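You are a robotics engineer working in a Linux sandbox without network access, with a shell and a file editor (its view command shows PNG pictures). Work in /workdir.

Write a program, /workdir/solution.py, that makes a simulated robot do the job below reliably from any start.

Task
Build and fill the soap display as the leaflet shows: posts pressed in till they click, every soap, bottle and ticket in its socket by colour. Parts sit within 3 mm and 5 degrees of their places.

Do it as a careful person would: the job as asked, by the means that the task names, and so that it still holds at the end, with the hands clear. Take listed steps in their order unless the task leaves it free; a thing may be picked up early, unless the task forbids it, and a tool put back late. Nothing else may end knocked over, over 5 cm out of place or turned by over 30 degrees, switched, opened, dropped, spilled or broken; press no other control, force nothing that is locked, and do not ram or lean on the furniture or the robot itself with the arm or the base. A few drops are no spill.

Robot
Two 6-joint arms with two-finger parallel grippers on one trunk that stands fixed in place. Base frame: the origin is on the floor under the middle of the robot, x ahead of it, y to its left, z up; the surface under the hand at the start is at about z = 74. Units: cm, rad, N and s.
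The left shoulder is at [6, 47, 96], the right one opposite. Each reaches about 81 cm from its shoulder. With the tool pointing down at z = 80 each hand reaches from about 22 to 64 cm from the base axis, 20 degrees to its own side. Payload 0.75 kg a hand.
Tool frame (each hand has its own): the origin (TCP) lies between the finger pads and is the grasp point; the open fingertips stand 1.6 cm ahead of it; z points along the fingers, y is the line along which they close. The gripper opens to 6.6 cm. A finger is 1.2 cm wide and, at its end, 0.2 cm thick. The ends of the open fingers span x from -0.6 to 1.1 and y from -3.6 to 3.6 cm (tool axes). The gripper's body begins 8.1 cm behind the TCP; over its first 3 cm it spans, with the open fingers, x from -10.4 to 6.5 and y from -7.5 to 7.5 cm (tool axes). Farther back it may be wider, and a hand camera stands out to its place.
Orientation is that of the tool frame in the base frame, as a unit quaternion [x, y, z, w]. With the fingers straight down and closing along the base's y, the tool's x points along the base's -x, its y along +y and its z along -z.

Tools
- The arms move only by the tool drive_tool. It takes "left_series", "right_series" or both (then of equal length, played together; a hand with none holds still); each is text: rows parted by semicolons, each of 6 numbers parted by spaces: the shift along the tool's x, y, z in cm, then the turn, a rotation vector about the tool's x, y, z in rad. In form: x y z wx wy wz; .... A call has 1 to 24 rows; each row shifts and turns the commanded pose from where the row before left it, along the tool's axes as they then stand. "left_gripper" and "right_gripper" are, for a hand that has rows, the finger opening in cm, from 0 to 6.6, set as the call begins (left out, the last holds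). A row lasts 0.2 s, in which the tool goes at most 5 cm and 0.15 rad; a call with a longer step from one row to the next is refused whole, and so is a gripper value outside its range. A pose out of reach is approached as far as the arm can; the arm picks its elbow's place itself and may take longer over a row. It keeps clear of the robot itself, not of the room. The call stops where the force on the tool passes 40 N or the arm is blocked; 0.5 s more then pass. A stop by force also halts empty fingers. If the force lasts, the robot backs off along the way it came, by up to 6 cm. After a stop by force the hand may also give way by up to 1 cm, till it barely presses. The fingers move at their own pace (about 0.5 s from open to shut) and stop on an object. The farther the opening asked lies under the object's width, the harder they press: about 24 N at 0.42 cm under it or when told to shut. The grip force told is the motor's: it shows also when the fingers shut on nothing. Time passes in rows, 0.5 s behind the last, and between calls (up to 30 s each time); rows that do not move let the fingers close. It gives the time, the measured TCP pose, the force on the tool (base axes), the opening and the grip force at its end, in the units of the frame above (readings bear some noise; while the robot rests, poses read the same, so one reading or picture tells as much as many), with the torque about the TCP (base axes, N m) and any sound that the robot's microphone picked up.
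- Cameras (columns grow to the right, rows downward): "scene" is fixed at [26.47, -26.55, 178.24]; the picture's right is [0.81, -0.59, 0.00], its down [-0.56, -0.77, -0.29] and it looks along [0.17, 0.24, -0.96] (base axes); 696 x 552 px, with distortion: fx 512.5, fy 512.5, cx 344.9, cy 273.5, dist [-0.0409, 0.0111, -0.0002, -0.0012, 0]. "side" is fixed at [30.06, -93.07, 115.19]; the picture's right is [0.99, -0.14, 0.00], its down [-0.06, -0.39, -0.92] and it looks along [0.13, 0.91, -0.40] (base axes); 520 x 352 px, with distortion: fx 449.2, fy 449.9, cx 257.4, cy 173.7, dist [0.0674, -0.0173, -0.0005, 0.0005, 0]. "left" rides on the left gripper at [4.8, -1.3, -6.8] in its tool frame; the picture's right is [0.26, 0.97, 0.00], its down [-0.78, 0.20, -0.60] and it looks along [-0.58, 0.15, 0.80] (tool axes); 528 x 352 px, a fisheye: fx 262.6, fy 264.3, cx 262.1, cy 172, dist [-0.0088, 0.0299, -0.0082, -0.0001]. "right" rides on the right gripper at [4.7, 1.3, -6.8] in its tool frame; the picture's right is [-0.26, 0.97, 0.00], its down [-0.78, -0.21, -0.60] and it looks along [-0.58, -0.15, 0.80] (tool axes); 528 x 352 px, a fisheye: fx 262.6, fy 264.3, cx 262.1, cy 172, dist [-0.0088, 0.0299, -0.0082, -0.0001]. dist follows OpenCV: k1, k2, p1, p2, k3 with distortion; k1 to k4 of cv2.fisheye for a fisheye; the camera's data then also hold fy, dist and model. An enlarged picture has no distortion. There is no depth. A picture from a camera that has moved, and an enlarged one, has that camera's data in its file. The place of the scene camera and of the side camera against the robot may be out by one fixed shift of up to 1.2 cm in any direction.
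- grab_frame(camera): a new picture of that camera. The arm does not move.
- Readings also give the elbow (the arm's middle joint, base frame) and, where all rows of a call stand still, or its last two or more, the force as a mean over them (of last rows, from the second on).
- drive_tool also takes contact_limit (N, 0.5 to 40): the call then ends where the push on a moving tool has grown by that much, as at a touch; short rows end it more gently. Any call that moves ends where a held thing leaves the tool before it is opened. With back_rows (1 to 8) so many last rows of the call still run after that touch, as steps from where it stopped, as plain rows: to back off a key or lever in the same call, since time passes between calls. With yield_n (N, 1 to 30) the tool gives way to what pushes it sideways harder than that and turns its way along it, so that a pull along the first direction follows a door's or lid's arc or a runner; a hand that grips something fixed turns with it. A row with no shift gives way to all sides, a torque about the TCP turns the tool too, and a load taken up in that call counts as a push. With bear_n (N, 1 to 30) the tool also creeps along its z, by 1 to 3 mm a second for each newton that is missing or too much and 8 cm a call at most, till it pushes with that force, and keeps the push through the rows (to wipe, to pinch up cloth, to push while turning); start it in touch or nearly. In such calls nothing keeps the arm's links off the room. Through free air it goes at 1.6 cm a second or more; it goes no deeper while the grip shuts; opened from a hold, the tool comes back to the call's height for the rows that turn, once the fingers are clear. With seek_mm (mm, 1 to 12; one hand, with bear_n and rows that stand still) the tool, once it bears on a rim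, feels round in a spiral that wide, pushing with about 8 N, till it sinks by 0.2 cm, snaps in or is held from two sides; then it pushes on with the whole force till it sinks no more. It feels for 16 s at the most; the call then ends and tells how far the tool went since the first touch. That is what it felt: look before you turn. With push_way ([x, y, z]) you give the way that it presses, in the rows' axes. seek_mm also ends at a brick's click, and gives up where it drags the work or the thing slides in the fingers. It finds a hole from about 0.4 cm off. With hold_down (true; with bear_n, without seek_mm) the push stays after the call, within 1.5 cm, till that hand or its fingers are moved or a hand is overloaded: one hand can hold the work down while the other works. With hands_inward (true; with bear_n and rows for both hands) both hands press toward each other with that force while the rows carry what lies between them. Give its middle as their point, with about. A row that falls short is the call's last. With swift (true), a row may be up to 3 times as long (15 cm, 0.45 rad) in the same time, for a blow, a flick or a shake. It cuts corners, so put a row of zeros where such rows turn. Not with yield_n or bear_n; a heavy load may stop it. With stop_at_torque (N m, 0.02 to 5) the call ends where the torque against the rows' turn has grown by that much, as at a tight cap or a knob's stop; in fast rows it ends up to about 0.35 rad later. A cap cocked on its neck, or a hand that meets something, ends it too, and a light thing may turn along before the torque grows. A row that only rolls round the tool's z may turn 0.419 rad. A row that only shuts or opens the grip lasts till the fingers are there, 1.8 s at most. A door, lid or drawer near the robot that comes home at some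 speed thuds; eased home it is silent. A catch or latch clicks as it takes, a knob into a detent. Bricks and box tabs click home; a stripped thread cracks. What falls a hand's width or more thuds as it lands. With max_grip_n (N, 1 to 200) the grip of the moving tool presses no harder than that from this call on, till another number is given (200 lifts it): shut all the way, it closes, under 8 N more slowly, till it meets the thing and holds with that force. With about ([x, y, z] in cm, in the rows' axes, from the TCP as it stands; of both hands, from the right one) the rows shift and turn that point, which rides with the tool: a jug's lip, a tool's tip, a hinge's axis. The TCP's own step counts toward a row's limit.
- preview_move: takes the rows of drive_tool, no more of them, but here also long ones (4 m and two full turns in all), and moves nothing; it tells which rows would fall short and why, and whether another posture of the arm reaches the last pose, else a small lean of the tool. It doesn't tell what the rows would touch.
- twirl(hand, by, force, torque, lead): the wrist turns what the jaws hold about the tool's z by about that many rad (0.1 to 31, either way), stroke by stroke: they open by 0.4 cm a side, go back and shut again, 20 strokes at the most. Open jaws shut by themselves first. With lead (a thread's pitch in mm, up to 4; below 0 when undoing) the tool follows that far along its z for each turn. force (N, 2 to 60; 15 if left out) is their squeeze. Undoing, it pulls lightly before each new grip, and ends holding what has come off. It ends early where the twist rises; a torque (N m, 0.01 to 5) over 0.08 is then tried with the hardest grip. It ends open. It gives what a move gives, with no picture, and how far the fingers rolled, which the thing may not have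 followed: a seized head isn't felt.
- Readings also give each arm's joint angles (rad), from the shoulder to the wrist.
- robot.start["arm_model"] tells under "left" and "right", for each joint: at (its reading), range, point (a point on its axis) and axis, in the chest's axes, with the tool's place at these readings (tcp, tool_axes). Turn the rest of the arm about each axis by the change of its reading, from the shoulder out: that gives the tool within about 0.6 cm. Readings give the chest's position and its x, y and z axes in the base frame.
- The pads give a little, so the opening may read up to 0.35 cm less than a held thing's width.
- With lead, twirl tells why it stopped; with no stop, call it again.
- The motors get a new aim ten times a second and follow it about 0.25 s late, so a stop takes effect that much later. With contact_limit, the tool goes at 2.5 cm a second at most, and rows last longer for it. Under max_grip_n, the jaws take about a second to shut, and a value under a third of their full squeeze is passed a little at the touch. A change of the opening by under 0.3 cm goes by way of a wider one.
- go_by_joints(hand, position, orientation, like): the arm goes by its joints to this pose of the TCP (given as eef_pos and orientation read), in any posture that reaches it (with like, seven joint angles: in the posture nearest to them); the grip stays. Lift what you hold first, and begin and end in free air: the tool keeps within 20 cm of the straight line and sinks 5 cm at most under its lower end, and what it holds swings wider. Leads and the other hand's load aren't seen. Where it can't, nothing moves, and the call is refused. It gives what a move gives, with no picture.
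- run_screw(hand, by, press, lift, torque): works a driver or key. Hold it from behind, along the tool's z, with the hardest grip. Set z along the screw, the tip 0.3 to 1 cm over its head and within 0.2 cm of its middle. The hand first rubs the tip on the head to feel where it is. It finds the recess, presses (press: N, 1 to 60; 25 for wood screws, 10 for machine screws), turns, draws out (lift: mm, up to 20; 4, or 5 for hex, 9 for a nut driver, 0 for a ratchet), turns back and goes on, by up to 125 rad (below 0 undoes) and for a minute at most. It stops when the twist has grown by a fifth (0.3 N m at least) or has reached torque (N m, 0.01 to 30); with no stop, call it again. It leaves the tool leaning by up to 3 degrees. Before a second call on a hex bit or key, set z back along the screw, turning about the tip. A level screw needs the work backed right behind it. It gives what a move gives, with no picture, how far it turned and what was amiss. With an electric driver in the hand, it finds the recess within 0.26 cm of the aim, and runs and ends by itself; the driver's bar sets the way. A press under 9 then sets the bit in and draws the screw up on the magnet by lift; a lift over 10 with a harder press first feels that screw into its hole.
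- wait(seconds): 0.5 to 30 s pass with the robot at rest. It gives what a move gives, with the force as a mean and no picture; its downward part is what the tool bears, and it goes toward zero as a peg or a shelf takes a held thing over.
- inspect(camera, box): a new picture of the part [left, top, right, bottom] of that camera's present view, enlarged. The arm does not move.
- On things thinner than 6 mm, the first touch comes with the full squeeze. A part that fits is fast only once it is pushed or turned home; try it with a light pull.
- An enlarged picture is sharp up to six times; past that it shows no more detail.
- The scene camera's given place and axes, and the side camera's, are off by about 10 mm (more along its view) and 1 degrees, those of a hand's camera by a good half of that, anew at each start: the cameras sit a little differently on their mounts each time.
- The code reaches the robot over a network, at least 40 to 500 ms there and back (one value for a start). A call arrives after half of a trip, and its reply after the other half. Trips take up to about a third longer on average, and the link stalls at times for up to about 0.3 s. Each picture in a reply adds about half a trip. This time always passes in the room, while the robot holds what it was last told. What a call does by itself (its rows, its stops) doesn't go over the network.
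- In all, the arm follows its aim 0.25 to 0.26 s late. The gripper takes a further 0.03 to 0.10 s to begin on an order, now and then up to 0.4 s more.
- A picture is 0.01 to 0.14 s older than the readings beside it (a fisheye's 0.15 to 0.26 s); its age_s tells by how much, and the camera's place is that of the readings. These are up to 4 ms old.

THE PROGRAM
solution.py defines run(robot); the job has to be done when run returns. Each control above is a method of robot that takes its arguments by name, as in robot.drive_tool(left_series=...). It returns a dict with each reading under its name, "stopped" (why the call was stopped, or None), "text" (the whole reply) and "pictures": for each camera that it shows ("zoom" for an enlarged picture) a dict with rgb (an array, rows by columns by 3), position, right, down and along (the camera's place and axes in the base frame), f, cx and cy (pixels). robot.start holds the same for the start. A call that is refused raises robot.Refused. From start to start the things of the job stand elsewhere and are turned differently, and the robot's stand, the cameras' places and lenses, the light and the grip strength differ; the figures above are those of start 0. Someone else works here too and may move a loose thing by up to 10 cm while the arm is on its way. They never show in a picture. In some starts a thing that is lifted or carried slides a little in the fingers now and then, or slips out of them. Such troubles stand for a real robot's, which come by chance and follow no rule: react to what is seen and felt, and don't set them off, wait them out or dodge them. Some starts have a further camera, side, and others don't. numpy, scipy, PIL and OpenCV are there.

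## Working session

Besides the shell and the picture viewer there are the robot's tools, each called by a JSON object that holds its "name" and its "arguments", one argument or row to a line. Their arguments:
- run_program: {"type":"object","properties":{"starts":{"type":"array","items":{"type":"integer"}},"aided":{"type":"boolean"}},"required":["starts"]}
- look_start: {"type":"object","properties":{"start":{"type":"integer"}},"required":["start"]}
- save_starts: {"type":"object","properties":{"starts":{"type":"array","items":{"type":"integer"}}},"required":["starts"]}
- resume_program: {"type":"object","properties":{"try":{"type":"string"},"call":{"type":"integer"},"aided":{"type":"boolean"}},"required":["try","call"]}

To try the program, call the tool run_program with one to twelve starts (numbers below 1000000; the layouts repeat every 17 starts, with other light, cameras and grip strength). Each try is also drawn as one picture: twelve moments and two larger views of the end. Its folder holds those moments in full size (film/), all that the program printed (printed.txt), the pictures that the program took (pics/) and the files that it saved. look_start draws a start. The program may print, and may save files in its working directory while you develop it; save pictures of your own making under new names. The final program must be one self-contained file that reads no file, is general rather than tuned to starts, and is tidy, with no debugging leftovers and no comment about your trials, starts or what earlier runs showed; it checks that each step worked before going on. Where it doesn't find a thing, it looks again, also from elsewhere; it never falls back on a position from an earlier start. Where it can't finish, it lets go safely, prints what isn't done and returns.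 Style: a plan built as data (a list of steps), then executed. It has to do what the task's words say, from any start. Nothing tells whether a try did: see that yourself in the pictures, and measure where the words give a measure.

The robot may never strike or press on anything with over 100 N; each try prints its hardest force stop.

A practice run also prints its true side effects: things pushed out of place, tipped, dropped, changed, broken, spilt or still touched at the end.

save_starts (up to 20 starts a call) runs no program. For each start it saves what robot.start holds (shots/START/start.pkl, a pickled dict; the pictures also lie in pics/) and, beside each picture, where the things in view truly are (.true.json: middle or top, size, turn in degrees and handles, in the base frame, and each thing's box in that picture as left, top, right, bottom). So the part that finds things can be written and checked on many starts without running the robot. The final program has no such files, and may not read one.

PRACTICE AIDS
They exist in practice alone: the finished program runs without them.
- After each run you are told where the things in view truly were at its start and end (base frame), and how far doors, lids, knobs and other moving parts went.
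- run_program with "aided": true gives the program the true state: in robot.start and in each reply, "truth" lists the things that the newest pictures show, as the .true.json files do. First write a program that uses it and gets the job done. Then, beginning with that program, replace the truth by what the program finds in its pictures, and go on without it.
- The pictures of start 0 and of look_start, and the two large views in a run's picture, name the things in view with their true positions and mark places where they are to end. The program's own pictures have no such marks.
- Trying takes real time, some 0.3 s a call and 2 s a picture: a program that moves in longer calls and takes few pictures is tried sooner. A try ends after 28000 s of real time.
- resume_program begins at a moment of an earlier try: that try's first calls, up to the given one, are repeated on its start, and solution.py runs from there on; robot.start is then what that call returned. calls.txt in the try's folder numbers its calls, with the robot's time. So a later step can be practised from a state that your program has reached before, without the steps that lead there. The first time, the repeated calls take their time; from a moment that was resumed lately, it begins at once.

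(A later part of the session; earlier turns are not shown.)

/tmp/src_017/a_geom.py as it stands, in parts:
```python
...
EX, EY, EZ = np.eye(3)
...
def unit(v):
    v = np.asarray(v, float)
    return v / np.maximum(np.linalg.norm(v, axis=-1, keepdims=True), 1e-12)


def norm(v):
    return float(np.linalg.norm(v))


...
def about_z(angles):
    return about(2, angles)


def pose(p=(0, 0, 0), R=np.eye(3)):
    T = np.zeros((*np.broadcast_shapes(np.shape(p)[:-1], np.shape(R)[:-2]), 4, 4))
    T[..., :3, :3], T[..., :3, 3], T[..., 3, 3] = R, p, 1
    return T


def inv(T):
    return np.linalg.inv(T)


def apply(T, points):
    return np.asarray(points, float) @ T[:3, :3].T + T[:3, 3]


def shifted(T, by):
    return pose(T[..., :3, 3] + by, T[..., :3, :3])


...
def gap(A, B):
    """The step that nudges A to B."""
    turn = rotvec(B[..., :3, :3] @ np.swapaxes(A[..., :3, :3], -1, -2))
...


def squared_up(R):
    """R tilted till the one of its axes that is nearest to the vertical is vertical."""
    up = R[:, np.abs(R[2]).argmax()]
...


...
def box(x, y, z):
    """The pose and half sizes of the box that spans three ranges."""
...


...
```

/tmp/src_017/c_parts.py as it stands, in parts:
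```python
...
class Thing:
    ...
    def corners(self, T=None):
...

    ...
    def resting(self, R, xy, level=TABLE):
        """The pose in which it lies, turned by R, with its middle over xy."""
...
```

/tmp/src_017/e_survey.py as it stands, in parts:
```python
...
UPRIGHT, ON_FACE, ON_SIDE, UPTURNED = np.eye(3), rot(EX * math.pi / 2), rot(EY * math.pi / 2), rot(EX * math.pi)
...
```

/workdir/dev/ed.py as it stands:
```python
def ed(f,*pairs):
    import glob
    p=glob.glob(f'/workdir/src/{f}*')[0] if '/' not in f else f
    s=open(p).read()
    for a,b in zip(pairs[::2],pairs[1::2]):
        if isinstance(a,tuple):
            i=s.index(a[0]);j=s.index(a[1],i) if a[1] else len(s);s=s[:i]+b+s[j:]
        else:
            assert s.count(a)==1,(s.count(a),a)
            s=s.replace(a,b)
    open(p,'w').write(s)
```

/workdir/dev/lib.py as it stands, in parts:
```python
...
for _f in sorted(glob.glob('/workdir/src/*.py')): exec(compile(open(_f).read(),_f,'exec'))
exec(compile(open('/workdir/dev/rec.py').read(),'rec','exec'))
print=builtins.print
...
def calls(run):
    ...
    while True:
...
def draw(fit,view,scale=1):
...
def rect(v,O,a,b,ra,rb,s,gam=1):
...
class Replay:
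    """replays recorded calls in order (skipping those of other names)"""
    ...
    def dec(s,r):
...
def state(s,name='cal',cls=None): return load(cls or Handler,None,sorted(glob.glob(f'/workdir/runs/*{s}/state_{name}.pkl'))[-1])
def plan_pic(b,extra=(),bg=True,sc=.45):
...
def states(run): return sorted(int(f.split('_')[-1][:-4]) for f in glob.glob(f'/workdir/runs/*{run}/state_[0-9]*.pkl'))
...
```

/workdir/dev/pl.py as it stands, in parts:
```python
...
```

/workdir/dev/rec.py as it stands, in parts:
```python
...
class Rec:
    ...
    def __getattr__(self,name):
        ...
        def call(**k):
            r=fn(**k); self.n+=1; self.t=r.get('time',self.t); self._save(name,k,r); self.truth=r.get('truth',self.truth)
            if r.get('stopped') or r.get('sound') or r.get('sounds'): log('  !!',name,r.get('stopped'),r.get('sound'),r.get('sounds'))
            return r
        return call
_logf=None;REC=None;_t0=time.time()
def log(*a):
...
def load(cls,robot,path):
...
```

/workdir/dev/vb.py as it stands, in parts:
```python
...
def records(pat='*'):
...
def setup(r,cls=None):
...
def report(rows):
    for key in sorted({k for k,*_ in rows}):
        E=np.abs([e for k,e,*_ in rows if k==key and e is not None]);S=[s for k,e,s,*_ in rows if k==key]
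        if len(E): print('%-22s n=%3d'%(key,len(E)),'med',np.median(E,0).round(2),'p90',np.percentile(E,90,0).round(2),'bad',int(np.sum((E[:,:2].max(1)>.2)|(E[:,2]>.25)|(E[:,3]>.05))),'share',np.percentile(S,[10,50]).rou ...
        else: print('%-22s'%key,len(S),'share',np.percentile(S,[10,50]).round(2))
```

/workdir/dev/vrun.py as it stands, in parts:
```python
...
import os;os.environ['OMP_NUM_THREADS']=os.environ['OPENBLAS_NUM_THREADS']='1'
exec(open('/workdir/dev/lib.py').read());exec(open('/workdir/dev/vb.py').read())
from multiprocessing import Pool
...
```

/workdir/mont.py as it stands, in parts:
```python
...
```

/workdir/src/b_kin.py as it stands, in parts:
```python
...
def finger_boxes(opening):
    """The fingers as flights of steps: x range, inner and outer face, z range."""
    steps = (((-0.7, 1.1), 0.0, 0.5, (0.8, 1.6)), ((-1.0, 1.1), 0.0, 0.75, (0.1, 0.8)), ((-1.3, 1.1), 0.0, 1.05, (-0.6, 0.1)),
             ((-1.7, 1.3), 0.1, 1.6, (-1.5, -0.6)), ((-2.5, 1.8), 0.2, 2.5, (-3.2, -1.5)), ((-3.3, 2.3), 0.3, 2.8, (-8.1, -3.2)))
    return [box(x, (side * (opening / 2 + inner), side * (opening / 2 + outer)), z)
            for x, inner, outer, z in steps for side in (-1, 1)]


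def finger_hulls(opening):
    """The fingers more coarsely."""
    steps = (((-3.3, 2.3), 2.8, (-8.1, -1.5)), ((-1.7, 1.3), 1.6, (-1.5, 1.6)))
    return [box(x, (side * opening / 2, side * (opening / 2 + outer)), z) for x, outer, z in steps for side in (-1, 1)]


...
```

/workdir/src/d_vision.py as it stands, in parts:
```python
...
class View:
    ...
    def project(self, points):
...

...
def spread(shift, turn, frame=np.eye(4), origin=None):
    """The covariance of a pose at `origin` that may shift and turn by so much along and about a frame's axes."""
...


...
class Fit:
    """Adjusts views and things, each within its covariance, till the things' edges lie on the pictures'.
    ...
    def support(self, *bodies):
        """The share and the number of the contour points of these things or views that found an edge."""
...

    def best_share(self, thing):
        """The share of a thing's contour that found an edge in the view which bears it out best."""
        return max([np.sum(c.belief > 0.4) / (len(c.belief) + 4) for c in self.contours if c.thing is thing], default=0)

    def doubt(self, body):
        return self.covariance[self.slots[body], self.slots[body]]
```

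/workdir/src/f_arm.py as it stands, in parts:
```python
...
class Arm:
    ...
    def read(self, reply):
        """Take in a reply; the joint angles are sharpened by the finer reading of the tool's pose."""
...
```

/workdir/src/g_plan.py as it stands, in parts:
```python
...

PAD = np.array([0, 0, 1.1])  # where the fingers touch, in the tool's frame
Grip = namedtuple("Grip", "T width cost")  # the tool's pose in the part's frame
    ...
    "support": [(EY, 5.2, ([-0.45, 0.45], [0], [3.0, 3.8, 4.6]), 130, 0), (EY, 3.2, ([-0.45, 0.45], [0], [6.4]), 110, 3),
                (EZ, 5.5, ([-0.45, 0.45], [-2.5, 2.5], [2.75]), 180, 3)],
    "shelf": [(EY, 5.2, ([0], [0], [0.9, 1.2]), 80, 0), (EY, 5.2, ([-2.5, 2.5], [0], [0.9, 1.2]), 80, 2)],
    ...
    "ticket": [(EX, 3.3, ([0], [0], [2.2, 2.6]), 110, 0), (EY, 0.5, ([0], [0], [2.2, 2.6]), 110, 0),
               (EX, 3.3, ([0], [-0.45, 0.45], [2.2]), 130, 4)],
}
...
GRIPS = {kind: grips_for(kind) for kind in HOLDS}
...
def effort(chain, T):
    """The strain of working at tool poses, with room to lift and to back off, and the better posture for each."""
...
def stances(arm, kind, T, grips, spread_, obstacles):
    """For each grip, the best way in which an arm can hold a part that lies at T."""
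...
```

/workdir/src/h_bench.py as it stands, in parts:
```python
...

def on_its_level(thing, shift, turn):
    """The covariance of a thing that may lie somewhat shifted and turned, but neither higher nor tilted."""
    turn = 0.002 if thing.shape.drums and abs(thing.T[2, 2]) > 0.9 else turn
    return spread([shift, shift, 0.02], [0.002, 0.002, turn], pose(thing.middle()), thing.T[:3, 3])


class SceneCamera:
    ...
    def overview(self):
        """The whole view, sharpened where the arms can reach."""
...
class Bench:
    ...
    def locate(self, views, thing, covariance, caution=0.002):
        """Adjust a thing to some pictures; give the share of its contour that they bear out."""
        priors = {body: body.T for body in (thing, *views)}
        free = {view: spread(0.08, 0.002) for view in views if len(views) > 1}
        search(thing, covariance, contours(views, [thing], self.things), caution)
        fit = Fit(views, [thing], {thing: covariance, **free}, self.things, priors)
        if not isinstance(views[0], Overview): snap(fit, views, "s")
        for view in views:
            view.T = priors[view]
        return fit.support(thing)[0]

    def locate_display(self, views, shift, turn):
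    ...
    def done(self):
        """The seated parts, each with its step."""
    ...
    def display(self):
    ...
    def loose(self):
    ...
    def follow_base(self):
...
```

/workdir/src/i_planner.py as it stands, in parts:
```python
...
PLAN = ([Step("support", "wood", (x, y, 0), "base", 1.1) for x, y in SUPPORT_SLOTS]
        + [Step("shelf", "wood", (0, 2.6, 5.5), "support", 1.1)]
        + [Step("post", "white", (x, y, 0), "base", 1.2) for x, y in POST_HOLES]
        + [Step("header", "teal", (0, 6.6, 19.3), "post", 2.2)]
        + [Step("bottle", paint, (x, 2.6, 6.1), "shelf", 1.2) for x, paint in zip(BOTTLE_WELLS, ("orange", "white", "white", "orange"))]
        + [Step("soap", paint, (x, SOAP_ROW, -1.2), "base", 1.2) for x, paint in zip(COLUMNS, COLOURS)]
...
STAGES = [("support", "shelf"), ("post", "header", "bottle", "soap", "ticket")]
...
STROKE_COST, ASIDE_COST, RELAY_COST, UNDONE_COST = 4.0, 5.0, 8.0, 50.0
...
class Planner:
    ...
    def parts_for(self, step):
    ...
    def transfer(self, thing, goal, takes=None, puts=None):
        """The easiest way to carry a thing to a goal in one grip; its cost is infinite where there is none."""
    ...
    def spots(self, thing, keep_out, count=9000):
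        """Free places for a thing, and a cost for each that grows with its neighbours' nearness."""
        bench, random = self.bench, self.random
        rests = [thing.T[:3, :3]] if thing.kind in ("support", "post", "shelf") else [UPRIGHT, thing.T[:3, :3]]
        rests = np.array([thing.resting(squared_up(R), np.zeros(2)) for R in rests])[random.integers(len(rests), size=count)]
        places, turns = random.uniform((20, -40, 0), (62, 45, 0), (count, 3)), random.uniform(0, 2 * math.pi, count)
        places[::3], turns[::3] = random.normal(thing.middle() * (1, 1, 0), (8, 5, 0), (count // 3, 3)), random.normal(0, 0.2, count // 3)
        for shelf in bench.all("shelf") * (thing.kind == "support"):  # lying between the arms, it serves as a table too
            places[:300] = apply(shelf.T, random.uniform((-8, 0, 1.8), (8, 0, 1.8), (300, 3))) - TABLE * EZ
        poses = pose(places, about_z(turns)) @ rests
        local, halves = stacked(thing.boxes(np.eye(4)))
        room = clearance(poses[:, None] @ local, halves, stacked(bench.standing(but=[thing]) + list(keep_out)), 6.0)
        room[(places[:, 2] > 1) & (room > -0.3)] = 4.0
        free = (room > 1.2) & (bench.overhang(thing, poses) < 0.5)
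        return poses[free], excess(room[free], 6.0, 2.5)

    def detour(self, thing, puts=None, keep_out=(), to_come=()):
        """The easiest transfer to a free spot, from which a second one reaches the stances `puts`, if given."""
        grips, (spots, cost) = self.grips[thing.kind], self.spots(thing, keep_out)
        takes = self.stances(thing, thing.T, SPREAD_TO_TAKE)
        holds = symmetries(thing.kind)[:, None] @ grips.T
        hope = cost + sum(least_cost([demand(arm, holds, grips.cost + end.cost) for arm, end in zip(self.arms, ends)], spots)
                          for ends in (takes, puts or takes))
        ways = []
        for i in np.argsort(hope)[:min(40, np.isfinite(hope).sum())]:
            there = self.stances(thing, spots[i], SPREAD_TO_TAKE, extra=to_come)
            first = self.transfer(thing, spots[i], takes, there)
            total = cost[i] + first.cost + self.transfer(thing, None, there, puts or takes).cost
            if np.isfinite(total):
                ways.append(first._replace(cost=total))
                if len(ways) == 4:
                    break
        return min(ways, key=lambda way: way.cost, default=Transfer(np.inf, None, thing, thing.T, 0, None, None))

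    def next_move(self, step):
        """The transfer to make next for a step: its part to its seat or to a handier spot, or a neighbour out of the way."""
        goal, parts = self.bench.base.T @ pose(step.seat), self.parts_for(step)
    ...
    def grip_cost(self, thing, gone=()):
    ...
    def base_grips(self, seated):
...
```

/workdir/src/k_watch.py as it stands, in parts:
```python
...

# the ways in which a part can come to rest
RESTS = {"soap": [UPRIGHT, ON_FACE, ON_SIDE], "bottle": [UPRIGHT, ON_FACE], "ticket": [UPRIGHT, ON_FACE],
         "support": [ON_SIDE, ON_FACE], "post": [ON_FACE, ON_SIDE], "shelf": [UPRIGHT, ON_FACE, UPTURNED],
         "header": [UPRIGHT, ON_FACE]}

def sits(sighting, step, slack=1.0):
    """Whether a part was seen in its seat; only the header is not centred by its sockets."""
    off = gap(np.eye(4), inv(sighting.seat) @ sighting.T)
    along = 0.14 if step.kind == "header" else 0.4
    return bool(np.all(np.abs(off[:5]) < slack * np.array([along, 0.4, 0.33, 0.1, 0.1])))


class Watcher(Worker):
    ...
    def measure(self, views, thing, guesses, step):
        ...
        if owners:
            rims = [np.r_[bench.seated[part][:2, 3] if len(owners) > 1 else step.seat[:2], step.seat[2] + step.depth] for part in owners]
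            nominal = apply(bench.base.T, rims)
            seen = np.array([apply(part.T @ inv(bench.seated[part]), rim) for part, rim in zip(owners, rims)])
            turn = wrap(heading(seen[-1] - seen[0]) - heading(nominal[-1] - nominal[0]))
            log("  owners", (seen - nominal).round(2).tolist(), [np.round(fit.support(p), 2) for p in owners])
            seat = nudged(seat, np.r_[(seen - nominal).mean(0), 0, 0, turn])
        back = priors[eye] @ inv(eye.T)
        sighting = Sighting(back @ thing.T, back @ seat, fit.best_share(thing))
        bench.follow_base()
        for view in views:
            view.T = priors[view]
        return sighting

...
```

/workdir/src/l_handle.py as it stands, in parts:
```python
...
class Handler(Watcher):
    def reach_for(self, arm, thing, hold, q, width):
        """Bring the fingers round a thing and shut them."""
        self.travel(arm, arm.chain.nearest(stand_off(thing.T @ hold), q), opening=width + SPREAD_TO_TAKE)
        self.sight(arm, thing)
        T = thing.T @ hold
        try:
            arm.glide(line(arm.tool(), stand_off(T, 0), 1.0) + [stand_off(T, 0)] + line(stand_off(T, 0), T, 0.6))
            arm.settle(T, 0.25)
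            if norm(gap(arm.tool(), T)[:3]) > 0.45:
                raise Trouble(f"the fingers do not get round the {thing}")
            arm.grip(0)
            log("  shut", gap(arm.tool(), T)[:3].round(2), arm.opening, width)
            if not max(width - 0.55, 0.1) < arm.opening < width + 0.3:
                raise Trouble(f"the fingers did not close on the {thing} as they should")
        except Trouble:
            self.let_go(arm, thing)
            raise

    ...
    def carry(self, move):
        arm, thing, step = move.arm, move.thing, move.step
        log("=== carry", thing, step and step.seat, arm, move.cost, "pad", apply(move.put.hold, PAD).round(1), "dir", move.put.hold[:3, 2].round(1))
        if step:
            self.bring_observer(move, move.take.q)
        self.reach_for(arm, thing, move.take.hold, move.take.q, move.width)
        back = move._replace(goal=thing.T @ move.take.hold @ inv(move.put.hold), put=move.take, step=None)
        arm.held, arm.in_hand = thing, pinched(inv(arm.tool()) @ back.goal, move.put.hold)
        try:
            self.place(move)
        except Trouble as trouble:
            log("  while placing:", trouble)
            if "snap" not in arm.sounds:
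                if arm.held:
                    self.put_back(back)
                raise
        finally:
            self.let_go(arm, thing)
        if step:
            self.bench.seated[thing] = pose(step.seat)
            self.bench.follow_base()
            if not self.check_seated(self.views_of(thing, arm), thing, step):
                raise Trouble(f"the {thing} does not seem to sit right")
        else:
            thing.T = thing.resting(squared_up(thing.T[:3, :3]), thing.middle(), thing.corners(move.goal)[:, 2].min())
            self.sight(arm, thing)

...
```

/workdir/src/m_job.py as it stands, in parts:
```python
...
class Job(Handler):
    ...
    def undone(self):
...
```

```bash
cd /workdir && cat >> dev/lib.py <<'E'
class Seq:
    """hands out the recorded replies after call n, in order"""
    class Refused(Exception): pass
    def __init__(s,run,n):
        s.f=open(glob.glob(f'/workdir/runs/*{run}')[-1]+'/calls.pkl','rb');s.n=n
        for _ in range(n+1): pickle.load(s.f)
    def __getattr__(s,name):
        def call(**k):
            while True:
                c=pickle.load(s.f);s.n+=1
                if c[0]==name and c[1].get('camera')==k.get('camera'): return Replay.dec(None,c[2])
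        return call
def top_at(run,st,n):
    w=state(run,st,Job);w.bench.scene.robot=Seq(run,n);return w,w.bench.scene.overview()
E
cat > /tmp/t.py <<'E'
exec(open('/workdir/dev/lib.py').read())
for run,n in (('017_start173',1460),('017_start171',1760),('017_start178',1432)):
    w,top=top_at(run,'trouble%d'%n,n);b=w.bench;print(run,b.locate_display([top],1,.1));o=[]
    for t in b.loose():
        o.append('%s %.2f'%(t.kind[:2],b.locate([top],t,on_its_level(t,.3,.05))))
    print(*o,sep=', ');o=[]
    for t,_ in b.done():
        T=t.T;f=Fit([top],[t],{t:spread(.1,.01,t.T)},b.things,reaches=(4,));s0=f.support(t);t.T=T
        s=b.locate([top],t,spread(.1,.01,t.T));o.append('%s %.2f %.2f/%d %.2f'%(t.kind[:2],s,*s0,norm(gap(T,t.T)[:3])));b.follow_base()
    print(*o,sep=', ')
    if n==1460:
        f=Fit([top],b.display(),{top:spread(.01,.0001)},b.things,reaches=(4,));c=(top.project(b.base.T[:3,3])*2.5).astype(int)
        cv2.imwrite('/workdir/v/a.png',draw(f,top,2.5)[c[1]-400:c[1]+300,c[0]-550:c[0]+400])
E
python3 /tmp/t.py
```

```text
017_start173 0.9179487179487179
so 0.24, so 0.06, so 0.00, so 0.20, ti 0.98, ti 0.93, ti 0.95, ti 0.95, ti 0.88
su 0.86 0.86/6 0.02, su 0.57 0.57/4 0.01, sh 0.73 0.66/113 0.18, po 0.53 0.68/13 0.02, po 0.56 0.74/17 0.01, he 0.80 0.72/58 0.10, bo 0.97 0.97/28 0.04, bo 0.96 0.96/26 0.11, bo 0.96 0.96/26 0.04, bo 0.97 0.97/32 0.16, so 0.78 0.63/24 0.20
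017_start171 0.852017937219731
ti 0.85, ti 0.93, ti 0.93
su 0.86 0.82/18 0.06, su 0.74 0.81/21 0.03, sh 0.83 0.82/148 0.18, po 0.85 0.85/53 0.06, po 0.82 0.84/58 0.03, he 0.94 0.93/113 0.14, bo 0.92 0.92/47 0.13, bo 0.90 0.90/45 0.20, bo 0.25 0.23/12 0.12, bo 0.94 0.94/51 0.22, so 0.94 0.94/46 0.08, so 0.94 0.94/46 0.13, so 0.96 0.96/48 0.07, so 0.96 0.94/49 0.04, so 0.96 0.94/49 0.06, ti 0.93 0.93/43 0.13, ti 0.94 0.94/44 0.05
017_start178 0.7510917030567685
ti 0.68, ti 0.94, ti 0.88
su 0.85 0.88/15 0.09, su 0.00 0.00/0 0.00, sh 0.69 0.66/101 0.10, po 0.93 0.80/40 0.04, po 0.89 0.85/57 0.10, he 0.94 0.95/112 0.14, bo 0.83 0.81/34 0.11, bo 0.91 0.88/38 0.10, bo 0.86 0.84/36 0.09, bo 0.88 0.84/37 0.12, so 0.96 0.96/45 0.06, so 0.90 0.90/44 0.01, so 0.90 0.90/43 0.06, so 0.67 0.69/35 0.03, so 0.94 0.90/46 0.03, ti 0.96 0.94/44 0.06, ti 0.94 0.94/44 0.02
```

View /workdir/v/a.png

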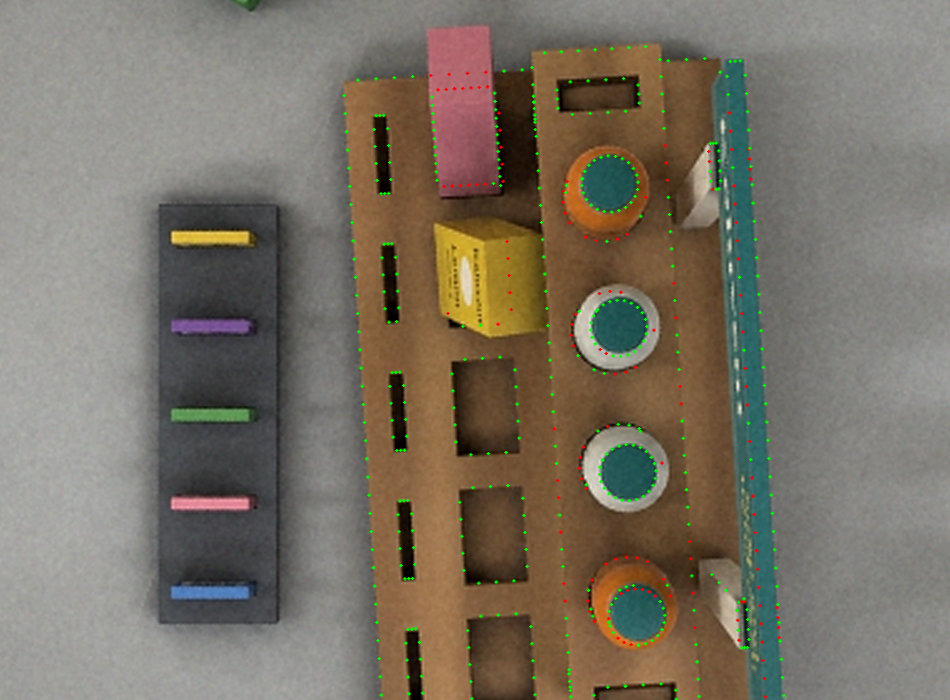

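```bash
cd /workdir && cat > /tmp/x.py <<'E'
exec(open('/workdir/dev/ed.py').read())
ed('d_',('    def best_share(','    def doubt('),'')
ed('k_','fit.best_share(thing)','fit.support(thing)[0]')
ed('/workdir/dev/vb.py',"'share',np.percentile(S,[10,50]).round(2))\n        else","'share',np.percentile(S,[0,3,10,50]).round(2))\n        else","np.percentile(S,[10,50])","np.percentile(S,[0,3,10,50])")
E
python3 /tmp/x.py; python3 dev/vrun.py 'dict()' all 2 check -v| cut -c1-170
```

```text
dict() 242 s
bottle check           n= 11 med [0.03 0.03 0.08 0.   0.  ] p90 [0.08 0.1  0.11 0.01 0.  ] bad 0 share [0.07 0.69 0.73 0.82]
bottle gauge           n= 24 med [0.05 0.07 0.06 0.01 0.  ] p90 [0.12 0.11 0.1  0.01 0.  ] bad 0 share [0.55 0.59 0.62 0.7 ]
header check           n= 30 med [0.04 0.04 0.08 0.01 0.  ] p90 [0.08 0.1  0.13 0.01 0.01] bad 0 share [0.76 0.77 0.84 0.9 ]
header gauge           n= 28 med [0.07 0.06 0.08 0.01 0.01] p90 [0.13 0.13 0.11 0.01 0.02] bad 1 share [0.74 0.78 0.81 0.89]
post check             21 share [0.62 0.63 0.66 0.83]
post gauge             39 share [0.62 0.64 0.66 0.75]
shelf check            n= 11 med [0.04 0.03 0.02 0.   0.  ] p90 [0.06 0.09 0.03 0.   0.01] bad 0 share [0.95 0.95 0.96 0.99]
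shelf gauge            n= 22 med [0.04 0.03 0.04 0.   0.  ] p90 [0.08 0.09 0.09 0.01 0.01] bad 0 share [0.93 0.93 0.94 0.96]
soap check             n= 58 med [0.03 0.03 0.03 0.   0.  ] p90 [0.07 0.07 0.06 0.01 0.01] bad 0 share [0.88 0.89 0.92 0.97]
soap gauge             n=108 med [0.04 0.04 0.05 0.01 0.  ] p90 [0.08 0.09 0.15 0.01 0.01] bad 2 share [0.73 0.75 0.83 0.92]
support check          n= 47 med [0.04 0.04 0.06 0.01 0.01] p90 [0.07 0.09 0.09 0.01 0.02] bad 1 share [0.58 0.61 0.65 0.79]
support gauge          n= 45 med [0.03 0.05 0.04 0.01 0.01] p90 [0.07 0.1  0.11 0.01 0.02] bad 0 share [0.71 0.72 0.73 0.8 ]
ticket check           n= 88 med [0.04 0.04 0.02 0.01 0.01] p90 [0.07 0.08 0.04 0.01 0.01] bad 0 share [0.65 0.73 0.78 0.91]
ticket gauge           n=122 med [0.04 0.04 0.06 0.01 0.  ] p90 [0.1  0.1  0.13 0.02 0.01] bad 5 share [0.46 0.62 0.75 0.89]
170 1230 support check [-0.05  0.33  0.23  0.01  0.01] 0.64
171 1932 ticket gauge [ 0.03  0.09 -0.31  0.02  0.  ] 0.66
172 793 ticket gauge [-0.04  0.12 -3.05  0.   -0.01] 0.75
173 811 header gauge [ 0.2   0.17 -0.03 -0.01  0.02] 0.81
173 1415 soap gauge [-0.36 -0.46  0.24  0.01 -0.  ] 0.92
173 1431 soap gauge [-0.37 -0.34  0.26 -0.01 -0.  ] 0.92
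175 893 ticket gauge [-0.21 -0.04 -0.04 -0.01  0.01] 0.9
178 1131 ticket gauge [ 0.02  0.05 -0.44  0.05  0.01] 0.84
178 1187 ticket gauge [-0.09 -0.01 -0.39 -0.    0.  ] 0.74
```

```bash
cd /workdir && cat > /tmp/t.py <<'E'
import sys;sys.argv=['x']
exec(open('/workdir/dev/vrun.py').read().split("if __name__")[0])
C=[]
for run in ('170','172','174','176','180'):
  best=None
  for r in records('*'+run):
    if r['caller']=='gauge' and r['things'][r['thing']][0] in('header','soap') and len(r['views'])>1:
        a=[a for a in r['arms'] if a[1]][0];e=apply(inv(a[0]),r['views'][1][1][:3,3]);m=abs(unit(e)[1])-norm(e)/300
        if not best or m>best[0]: best=(m,r,a,e)
  m,r,a,e=best;w,views,t,_=setup(r);T=a[0]
  C.append(rect(views[1],apply(T,(0,np.sign(e[1])*(a[3]/2+.1),0)),T[:3,0],T[:3,2],(-3,3),(-3,3),55,.6));print(unit(e))
cv2.imwrite('/workdir/v/a.png',np.hstack(C))
E
python3 /tmp/t.py
```

```text
[-0.272  0.94   0.206]
[ 0.134  0.976 -0.17 ]
[-0.276 -0.932 -0.237]
[ 0.03  -0.996  0.084]
[-0.578  0.795  0.185]
```

View /workdir/v/a.png

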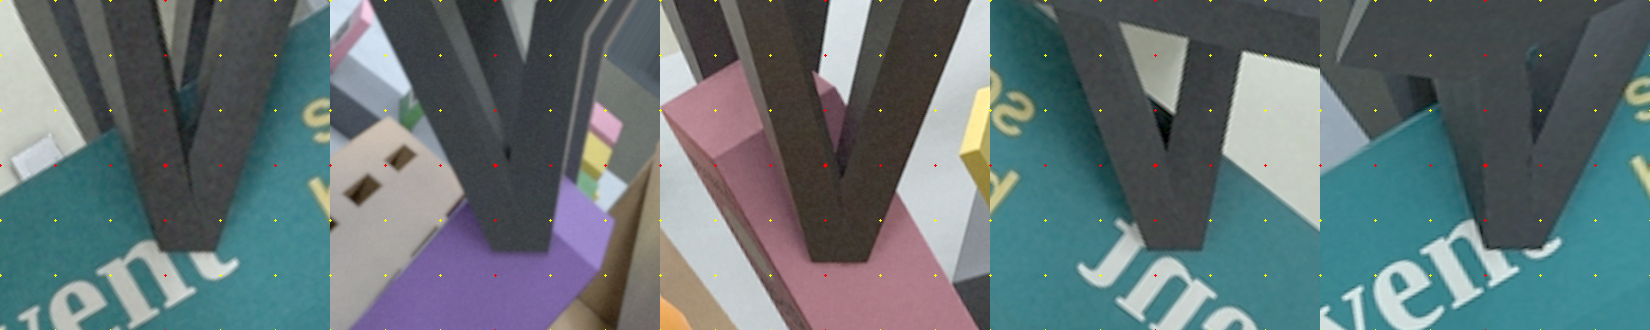

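```bash
cd /workdir && cat > /tmp/x.py <<'E'
exec(open('/workdir/dev/ed.py').read())
ed('b_',('    steps = (((-0.7, 1.1)','    return [box(x, (side * (opening / 2 + inner)'),'''    steps = (((-0.3, 1.0), 0.0, 0.4, (1.1, 1.6)), ((-0.6, 1.2), 0.0, 0.65, (0.4, 1.1)), ((-1.0, 1.4), 0.0, 1.05, (-0.6, 0.4)),
             ((-1.4, 1.6), 0.1, 1.6, (-1.5, -0.6)), ((-2.3, 2.0), 0.2, 2.5, (-3.2, -1.5)), ((-3.3, 2.5), 0.3, 2.8, (-8.1, -3.2)))
''','(((-3.3, 2.3), 2.8, (-8.1, -1.5)), ((-1.7, 1.3), 1.6','(((-3.3, 2.5), 2.8, (-8.1, -1.5)), ((-1.4, 1.6), 1.6')
ed('g_','PAD = np.array([0, 0, 1.1])','PAD = np.array([0.35, 0, 1.1])','([0], [-0.45, 0.45], [2.2]), 130, 4)','([0], [-0.55, 0.55], [2.3]), 130, 4)')
ed('l_','''        T = thing.T @ hold
        try:''','''        flat = np.ptp(thing.corners()[:, 2]) < 0.8  # then the fingertips have to touch down beside it
        T = shifted(thing.T @ hold, -0.15 * flat * EZ)
        try:''')
ed('/workdir/dev/lying.py',("    for n in states(run):","    for o in others"),"""    i=[s.kind for s in PLAN].index(kind)
    for n in states(run):
        w=state(run,n,Job)
        if len(w.bench.seated)>=i+(kind in('post','support','soap','bottle')): break
    b,p=w.bench,w.planner;step=[s for s in w.undone() if s.kind==kind][0];t,*others=p.parts_for(step)
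""")
E
python3 /tmp/x.py; time python3 dev/lying.py ticket bottle soap support post
```

```text
170 | ticket | (53,9,74 r1) 25 8 | (38,5,74 r1) 24 8 | (44,7,76 r1) 26 8 | (43,7,76 r1) 25 8 | (35,12,76 r1) 24 8 | (39,4,74 r1) 24 8
172 | ticket | (34,29,74 r1) 8 | (36,21,76 r1) 24 8 | (38,21,76 r1) ti1 23 8 | (38,23,76 r1) 23 8 | (37,15,74 r1) inf g2 | (36,13,74 r1) inf ginf
175 | ticket | (48,24,74 r1) 9 | (49,11,76 r1) 25 9 | (51,11,74 r1) 26 9 | (50,14,76 r1) 25 9 | (50,15,76 r1) 25 9 | (50,16,76 r1) 25 9
176 | ticket | (48,21,76 r1) 23 8 | (47,20,76 r1) 23 8 | (48,23,74 r1) 23 8 | (51,17,76 r1) 24 8 | (51,21,76 r1) 23 8 | (47,19,76 r1) ti1 23 8
180 | ticket | (39,15,76 r1) 24 8 | (40,14,76 r1) ti1 24 8 | (40,21,76 r1) 1 | (43,14,76 r1) 24 8 | (45,15,76 r1) ti1 23 8 | (40,15,76 r1) 23 8
170 | bottle | (53,7,76 r1) 6 | (41,6,76 r1) 3 | (42,2,76 r1) inf ginf | (43,16,77 r1) 1 | (42,4,76 r1) 2 | (45,6,77 r1) 0
172 | bottle | (47,46,76 r1) 0 | (46,41,76 r1) 1 | (54,21,76 r1) so1 2 | (46,28,76 r1) 1 | (51,38,76 r1) 0 | (51,37,76 r1) 2
175 | bottle | (60,17,76 r1) 2 | (62,17,76 r1) 2 | (62,22,76 r1) 5 | (59,18,76 r1) 1 | (60,20,76 r1) 4 | (57,13,76 r1) 1
176 | bottle | (38,32,76 r1) 0 | (36,35,76 r1) 0 | (38,36,76 r1) 5 0 | (36,28,76 r1) 0 | (35,30,76 r1) 0 | (39,38,76 r1) 0
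180 | bottle | (56,20,76 r1) so1 1 | (61,27,76 r1) 1 | (55,25,76 r1) 1 | (59,13,77 r1) so1 7 1 | (61,29,76 r1) 2 | (63,26,76 r1) 1
170 | soap | (49,9,77 r2) inf g1 | (39,3,76 r2) 12 2 | (37,18,76 r2) 7 2 | (32,21,76 r2) 6 2 | (37,16,77 r1) 3 | (35,15,77 r2) 8 2
172 | soap | (47,28,75 r1) 6 1 | (37,27,77 r2) inf g2 | (40,26,77 r2) inf g1 | (45,26,77 r1) ti2 3 | (43,29,76 r2) so0 inf g0 | (43,28,75 r1) 5 1
175 | soap | (31,34,76 r2) inf g0 | (36,20,77 r2) inf g0 | (32,24,75 r1) 7 2 | (42,9,75 r1) inf ginf | (37,23,76 r2) 6 2 | (37,8,75 r1) 4
176 | soap | (52,27,76 r2) 7 2 | (58,24,76 r2) inf g3 | (54,23,76 r2) 8 2 | (58,23,76 r2) 10 2 | (56,22,75 r1) 5 | (51,21,77 r2) 7 2
180 | soap | (31,26,75 r1) 6 2 | (39,24,76 r2) inf g0 | (32,32,75 r1) 6 2 | (35,30,76 r2) 6 2 | (33,26,76 r2) 6 2 | (37,30,76 r2) 6 2
170 | support | (47,-38,77 r1) inf g0 | (43,-41,77 r1) inf g0 | (50,-35,76 r0) 7 2 | (43,-39,77 r1) inf g0 | (43,-37,76 r0) 3 | (45,-38,75 r0) 5
172 | support | (48,-17,76 r0) 5 | (52,-23,76 r0) 0 | (50,-30,77 r1) inf g0 | (46,-27,76 r0) 2 | (51,-31,77 r1) inf g0 | (49,-26,78 r1) inf g0
175 | support | (47,-30,78 r1) inf g0 | (48,-38,77 r1) inf g0 | (50,-40,77 r1) inf g0 | (50,-37,75 r0) 2 | (44,-32,78 r1) inf g0 | (49,-27,76 r0) 2
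176 | support | (52,-25,76 r0) 9 2 | (47,-36,77 r1) inf g0 | (46,-31,76 r0) 1 | (53,-33,77 r1) inf g0 | (46,-26,76 r0) 2 | (48,-26,76 r0) 2
180 | support | (54,-34,76 r0) 3 | (54,-32,76 r0) 1 | (50,-38,75 r0) 3 | (52,-33,76 r0) 2 | (47,-34,75 r0) 9 1 | (47,-40,76 r0) 1
170 | post | (38,-32,75 r1) 0 | (35,-33,75 r1) 0 | (39,-29,75 r0) 0 | (38,-31,75 r1) 1 | (33,-30,75 r0) 0 | (38,-31,75 r0) 0
172 | post | (50,-19,75 r0) 0 | (41,-21,75 r0) 1 | (43,-19,75 r0) 1 | (43,-21,75 r0) 3 | (39,-22,75 r1) 0 | (45,-19,75 r0) 2
175 | post | (39,-31,75 r1) 4 0 | (40,-38,75 r1) 0 | (42,-40,75 r1) 0 | (42,-37,75 r0) 0 | (35,-32,75 r1) 2 | (41,-30,75 r1) 0
176 | post | (39,-22,75 r1) 0 | (39,-17,75 r0) 0 | (43,-18,75 r1) 0 | (37,-7,75 r0) 2 | (35,-11,75 r0) 0 | (37,-11,75 r0) 0
180 | post | (44,-21,75 r0) 0 | (42,-18,75 r0) 0 | (42,-27,75 r0) 0 | (43,-21,75 r0) 0 | (36,-21,75 r0) 0 | (39,-29,75 r0) 0
real	0m41.830s
user	1m19.197s
sys	0m2.268s
```

```bash
cd /workdir && cat > /tmp/x.py <<'E'
exec(open('/workdir/dev/ed.py').read())
s=open('/workdir/src/k_watch.py').read();i=s.index('# the ways in which a part can');j=s.index('\n\ndef sits');R=s[i:j]
ed('k_','\n'+R,'')
ed('h_','''

def on_its_level(''','\n'+R+'''

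def on_its_level(''')
ed('g_','''(EZ, 5.5, ([-0.45, 0.45], [-2.5, 2.5], [2.75]), 180, 3)],''','''(EZ, 5.5, ([-0.45, 0.45], [-2.5, 2.5], [2.75]), 180, 3), (EX, 1.2, ([0], [-1, 0, 1], [3.8]), 130, 0)],''')
ed('i_','''        rests = [thing.T[:3, :3]] if thing.kind in ("support", "post", "shelf") else [UPRIGHT, thing.T[:3, :3]]
        rests = np.array([thing.resting(squared_up(R), np.zeros(2)) for R in rests])[random.integers(len(rests), size=count)]
''','''        rests = random.choice([thing.resting(R, np.zeros(2)) for R in (RESTS[thing.kind][0], squared_up(thing.T[:3, :3]))], count)
''','''        for i in np.argsort(hope)[:min(40, np.isfinite(hope).sum())]:
''','''        for _ in range(min(40, np.isfinite(hope).sum())):
            i = hope.argmin()
''','''                if len(ways) == 4:
                    break
''','''                if len(ways) == 4:
                    break
            else:
                hope += 0.3 * (spots[:, 2, :3] @ spots[i, 2, :3] > 0.9)
            hope[i] = np.inf
''')
ed('/workdir/dev/rec.py',"            r=fn(**k); self.n+=1;","            if time.time()-_t0>CAP: raise TimeoutError('cap')\n            r=fn(**k); self.n+=1;","_logf=None;","CAP=3900;_logf=None;",
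"            if r.get('stopped') or r.get('sound') or r.get('sounds'): log('  !!',name,r.get('stopped'),r.get('sound'),r.get('sounds'))","            if r.get('stopped'): log('  !!',name,r.get('stopped'))\n            for key in r:\n                if 'out of reach' in key: log('  !!',r[key])")
E
python3 /tmp/x.py; python3 dev/lying.py soap support | grep -o "inf g[a-z0-9]*" | sort | uniq -c; time dev/pt 2>&1 | cut -c1-250
```

```text
      5 inf g0
      2 inf g1
      1 inf g2
      1 inf g3
      1 inf ginf
170 (49,-8,-86) 
   r>(45,-8,-87) [11s] su:r4 Rr su:r4 sh:r2 
   aside-po(29,-39,90) r>(37,-11,-108) l>(39,-11,-119) [11s] po:r4 po:r1 he:r0 bo:l0 bo:l1 bo:l2 bo:l4 so:l0 so:l2 so:l2 so:l5 so:l6 ti:l1 ti:l1 ti:l1 ti:l2 Rl ti:r1
171 (52,-10,-95) 
   r>(49,-12,-91) [5s] su:r3 su:r2 sh:r1 
   r>(51,-11,-93) aside-po(34,-40,86) r>(42,-14,-125) [30s] po:r2 po:r0 he:r2 bo:l1 bo:l2 bo:l3 Rl bo:r0 Rl so:l0 so:l3 so:l8 so:l3 Rl so:r2 ti:l1 ti:l1 ti:l1 ti:l2 Rl ti:r1
172 (53,2,-96) 
   l>(44,2,-94) [11s] su:r8 Rr su:r1 sh:l2 
   aside-po(49,-38,-124) l>(51,-3,-118) r>(46,0,-146) l>(42,8,-176) [26s] po:r1 po:r0 he:r1 bo:l0 bo:l1 bo:l1 bo:l0 so:l0 so:l2 so:l2 so:l3 so:l3 ti:l1 ti:l0 ti:l0 ti:l1 ti:l1
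173 (54,-6,-90) 
   r>(50,-6,-102) [9s] su:r5 su:r2 sh:r2 
   aside-so(53,34,8) r>(46,-5,-117) [19s] Rr po:l0 Rr po:r0 he:r0 bo:l0 bo:l1 bo:l1 bo:l3 so:l2 so:l2 so:l2 so:l2 so:l8 ti:l1 ti:l1 ti:l1 ti:l1 ti:l1
174 (47,1,-89) 
   r>(46,-4,-90) [11s] su:r5 su:r5 sh:r3 
   aside-po(29,-32,81) r>(38,-6,-119) [17s] po:r4 po:r0 he:r0 bo:l0 bo:l1 bo:l1 bo:l3 so:l0 so:l2 so:l3 Rl so:r2 so:r2 ti:l1 ti:l1 ti:l1 ti:l1 Rl ti:r1
179 (49,4,99) 
   [10s] Rr su:r2 Rr su:l2 sh:l1 
   aside-po(29,-33,83) l>(44,-1,119) l>(41,-11,164) r>(36,-1,176) [11s] po:r0 po:r0 he:r0 bo:l0 bo:l1 bo:l1 bo:l3 so:l3 so:l2 so:l2 so:l2 so:l2 ti:l1 ti:l1 ti:l1 ti:l0 ti:l0
177 (45,8,-93) 
   l>(40,7,-90) [12s] Rr su:l3 su:r2 sh:l1 
   aside-so(59,35,129) l>(34,7,-91) [20s] Rr po:l4 po:r3 he:r5 bo:l0 bo:l0 bo:l0 bo:l2 so:l0 so:l2 so:l2 so:l2 so:l2 Rl ti:l1 ti:l1 Rl ti:l0 ti:l1 ti:l1
181 (57,-2,-89) 
   aside-so(46,-36,-127) aside-sh(32,-5,95) r>(47,-3,-87) [9s] Rr su:l1 su:r2 sh:r2 
   r>(43,-2,-104) [16s] Rr po:l1 po:r2 he:r3 bo:l0 bo:l1 bo:l2 bo:l4 Rr so:l0 so:l2 so:l3 so:l2 so:l6 ti:l0 ti:l1 ti:l1 ti:l1 ti:l4
182 (49,5,91) 
   l>(46,-1,87) [4s] su:r2 su:r4 sh:r1 
   aside-po(33,-26,59) l>(42,1,109) aside-po(55,-36,-125) r>(47,-3,110) l>(45,-1,118) l>(43,-12,156) r>(41,-6,165) r>(40,-10,-180) [13s] po:r0 po:r0 he:r0 bo:l2 bo:l2 bo:l1 bo:l0 Rl so:l3 so:l2 so:l3 so:l2 so:l2 ti:l3 ti:l2 ti:l1 ti:l1 ti:l1
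183 (55,1,86) 
   [6s] su:r1 Rr su:l2 sh:r2 
   [14s] po:r0 Rr po:l0 he:r4 Rl bo:r2 bo:linf bo:linf bo:l3 so:linf so:linf so:linf so:linf so:linf ti:linf ti:linf ti:linf ti:linf ti:linf
185 (57,-8,-81) 
   aside-sh(35,-8,-88) r>(51,-9,-102) [6s] su:r4 su:r2 sh:r1 
   r>(60,-9,-107) r>(49,-9,-144) r>(47,-3,-169) [9s] po:r2 po:r0 he:r2 bo:l1 bo:l1 bo:l1 bo:l2 so:l4 so:l2 so:l3 so:l7 so:l2 ti:l2 ti:l1 ti:l1 ti:l1 ti:l1
186 (44,-6,-93) 
   [7s] su:r3 Rr su:r5 sh:r1 
   r>(38,-5,-116) [14s] po:r2 po:r2 he:r0 bo:l0 bo:l1 bo:l5 Rl bo:r0 so:l1 so:l2 so:l2 so:l2 Rl so:r2 ti:l0 ti:l1 ti:l1 ti:l4 Rl ti:r0
real	3m7.921s
user	5m38.121s
sys	0m7.687s
```

```bash
cd /workdir && export OMP_NUM_THREADS=1 OPENBLAS_NUM_THREADS=1; (python3 dev/plan_test.py 183 -v | cut -c1-200 | tail -32) & python3 dev/lying.py soap support | tr '|' '\n' | grep -E "inf|^1" | tr '\n' ' '; wait
cat > /tmp/t.py <<'E'
exec(open('/workdir/dev/lib.py').read())
cv2.imwrite('/workdir/v/a.png',np.hstack([plan_pic(state(s).bench,sc=.6) for s in('183','182')]))
E
python3 /tmp/t.py
```

```text
170   (49,9,77 r2) inf g1  172   (37,27,77 r2) inf g2   (40,26,77 r2) inf g1   (43,29,76 r2) so0 inf g0  175   (31,34,76 r2) inf g0   (36,20,77 r2) inf g0   (42,9,75 r1) inf ginf  176   (52,27,76 r2) inf g0   (58,24,76 r2) inf g3  180   (39,24,76 r2) inf g0  170  172  175  176  180    rehearsed [54.525  0.889] 85.8 [] 14.2 11.1
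  rehearsed [54.525  0.889] 85.8 [] 581.7 619.4
183 (55,1,86) 
   [12s] su:r1 Rr su:l2 sh:r2 
   [21s] po:r0 Rr po:l0 he:r4 Rl bo:r2 bo:linf bo:linf bo:l3 so:linf so:linf so:linf so:linf so:linf ti:linf ti:linf ti:linf ti:linf ti:linf
```

View /workdir/v/a.png

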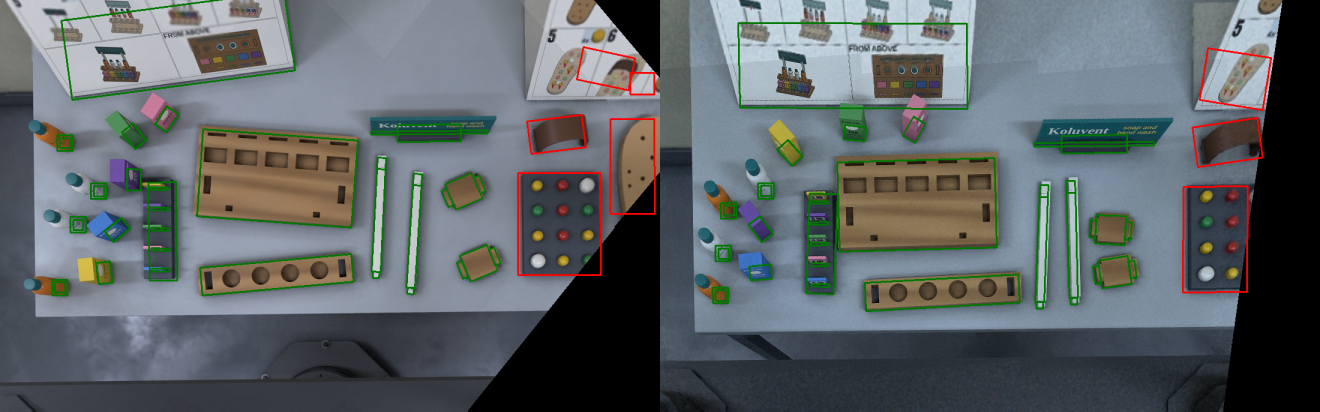

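```bash
cd /workdir && cat > /tmp/t.py <<'E'
exec(open('/workdir/dev/pl.py').read())
w,b,p=setup(183,54.525,.889,85.8,3)
g=p.base_grips(b.seated)
for a in w.arms:
    c,q=effort(a.chain,b.base.T@g.T);t=c+g.cost
    for i in np.argsort(t)[:5]: print(a,apply(g.T[i],PAD),g.T[i][:3,2].round(1),c[i].round(1),g.cost[i].round(1),q[i].round(2))
for n in states('017_start172'):
    w=state('017_start172',n,Job)
    if len(w.bench.seated)>=11: break
b,p=w.bench,w.planner;step=w.undone()[0];t=p.parts_for(step)[0];t.T=t.resting(about_z(1.)@ON_SIDE,np.array([36,32.]))
G=GRIPS['soap']
def lst(S): return sorted({(float(G.width[i]),int(np.degrees(np.arccos(-G.T[i][2,2])).round())) for s in S for i in np.flatnonzero(np.isfinite(s.cost))})
print(lst(p.stances(t,t.T,1.5)));print(lst(p.stances(t,b.base.T@pose(step.seat),.6)));print(lst(p.stances(t,pose((45,35,74)),1.5)))
E
python3 /tmp/t.py
```

```text
left arm [-11.2   -6.24  -0.3 ] [ 0.8  0.  -0.6] inf 0.0 [ 0.96  1.44  0.2  -0.65  2.13  2.24]
left arm [-11.2   -6.24  -0.3 ] [ 0.6  0.  -0.8] inf 0.2 [ 0.94  1.42  0.2  -0.52  2.03  2.28]
left arm [-11.2   -6.24  -0.3 ] [ 0.5  0.  -0.9] inf 0.4 [ 0.92  1.39  0.2  -0.39  1.92  2.31]
left arm [-11.2   -6.24  -0.3 ] [ 0.3  0.  -0.9] inf 0.5 [ 0.89  1.38  0.2  -0.27  1.81  2.31]
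left arm [-11.2   -6.24  -0.3 ] [ 0.2  0.  -1. ] inf 0.3 [ 0.86  1.36  0.2  -0.15  1.69  2.3 ]
right arm [-11.2   -6.24  -0.3 ] [ 0.8  0.  -0.6] 2.6 0.0 [ 0.35  1.14  0.89  1.05  0.96 -1.64]
right arm [-11.2   -6.24  -0.3 ] [ 0.6  0.  -0.8] 2.9 0.2 [0.38 1.14 0.82 0.8  0.99 1.72]
right arm [-11.2   -6.24  -0.3 ] [ 0.6  0.  -0.8] 3.0 0.2 [ 0.39  1.14  0.79  0.79  1.   -1.4 ]
right arm [-11.2   -6.24  -0.3 ] [ 0.5  0.  -0.9] 4.3 0.4 [0.43 1.18 0.65 0.55 1.1  1.95]
right arm [-11.2   -6.24  -0.3 ] [ 0.2  0.  -1. ] inf 0.3 [ 0.53  1.36  0.2   0.17  1.49 -0.9 ]
[]
[(4.0, 20), (4.0, 30), (4.0, 40), (4.0, 50), (4.0, 60), (4.0, 70)]
[(2.6, 0), (2.6, 10), (2.6, 20), (2.6, 30), (2.6, 40)]
```

```bash
cd /workdir && cat > /tmp/x.py <<'E'
exec(open('/workdir/dev/ed.py').read())
ed('i_','''            bench.follow_base()
        return cost

''','''            bench.follow_base()
        if steps[0].kind not in STAGES[-1]:  # the base has to be slid on from here
            cost += min(self.grip_cost(bench.base), UNDONE_COST)
        return cost

''','''keep_out=(), to_come=()):
''','''keep_out=(), to_come=(), further=True):
''','''        ways = []
        for _ in range(min(40''','''        ways, onward = [], []
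        for _ in range(min(40''','''            first = self.transfer(thing, spots[i], takes, there)
            total = cost[i] + first.cost + self.transfer(thing, None, there, puts or takes).cost
            if np.isfinite(total):
                ways.append(first._replace(cost=total))
''','''            first, second = self.transfer(thing, spots[i], takes, there), self.transfer(thing, None, there, puts or takes)
            if np.isfinite(second.cost):
                onward.append(there)
            if np.isfinite(first.cost + second.cost):
                ways.append(first._replace(cost=cost[i] + first.cost + second.cost))
''','''            hope[i] = np.inf
''','''            hope[i] = np.inf
        if puts and onward and further and not ways:  # it takes yet another spot to turn the thing
            roomiest = max(onward, key=lambda ends: sum(np.isfinite(end.cost).sum() for end in ends))
            way = self.detour(thing, roomiest, keep_out, to_come, further=False)
            ways.append(way._replace(cost=way.cost + RELAY_COST))
''')
E
python3 /tmp/x.py; export OMP_NUM_THREADS=1 OPENBLAS_NUM_THREADS=1; python3 dev/lying.py soap | tr '|' '\n' | grep -E "inf|^1" | tr '\n' ' '; (python3 dev/plan_test.py 183 017_start175 017_start176 | cut -c1-220) & python3 dev/plan_test.py 017_start178 017_start180 017_start184 | cut -c1-220; wait
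```

```text
170  172   (40,26,77 r2) inf g1  175   (42,9,75 r1) inf ginf  176  180  183 (55,1,86) 
   l>(51,3,103) [7s] su:r3 Rr su:l2 sh:l2 
   aside-po(55,-37,-87) l>(49,1,108) l>(45,-14,175) r>(44,-10,177) r>(44,-12,-175) r>(45,-9,-176) r>(44,-5,-176) [11s] po:r0 po:r0 he:r2 bo:l2 bo:l1 bo:l1 bo:l0 Rl so:l3 so:l2 so:l3 so:l2 so:l2 ti:l2 ti:l2 ti:l1 ti:l1 ti
017_start175 (51,-4,-89) 
   r>(48,-5,-100) [8s] su:r3 su:r1 sh:r1 
   r>(40,-4,-101) [17s] po:r4 po:r1 he:r0 bo:l0 bo:l0 bo:l2 bo:l3 so:l1 so:l2 Rl so:l7 so:l2 so:l5 ti:l0 ti:l1 ti:l1 ti:l1 ti:l6
017_start176 (53,-2,-99) 
   r>(44,-5,-91) [12s] su:r3 su:r4 sh:r3 
   r>(37,-4,-92) l>(44,-4,-125) [14s] Rr po:l1 po:r1 he:r1 bo:l0 bo:l0 bo:l1 bo:l3 so:l2 so:l3 so:l3 so:l2 so:l2 ti:l2 ti:l1 ti:l1 ti:l1 ti:l1
017_start178 (49,-0,-82) 
   r>(47,-1,-94) [9s] su:r5 su:r1 sh:r2 
   aside-po(48,-40,-108) l>(51,-5,-115) r>(41,3,-162) [13s] po:r1 po:r0 he:r0 bo:l0 bo:l1 bo:l1 bo:l0 so:l1 so:l2 Rl so:l2 so:l2 so:l2 ti:l1 ti:l1 ti:l0 ti:l1 ti:l2
017_start180 (54,-3,-99) 
   r>(50,-3,-98) [17s] su:r5 su:r1 sh:r1 
   r>(45,-3,-118) [18s] Rr po:l0 po:r0 he:r1 bo:l0 bo:l0 bo:l2 bo:l5 so:l1 so:l2 so:l2 so:l4 so:l2 ti:l1 ti:l1 ti:l1 ti:l1 ti:l1
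017_start184 (49,-4,-90) 
   [10s] su:r7 Rr su:r1 sh:r2 
   r>(44,-4,-111) [20s] Rr po:l0 po:r2 he:r0 bo:l0 bo:l1 bo:l3 bo:l2 so:l1 so:l3 so:l3 so:l2 so:l3 ti:l0 ti:l1 ti:l1 ti:l1 ti:l2
```

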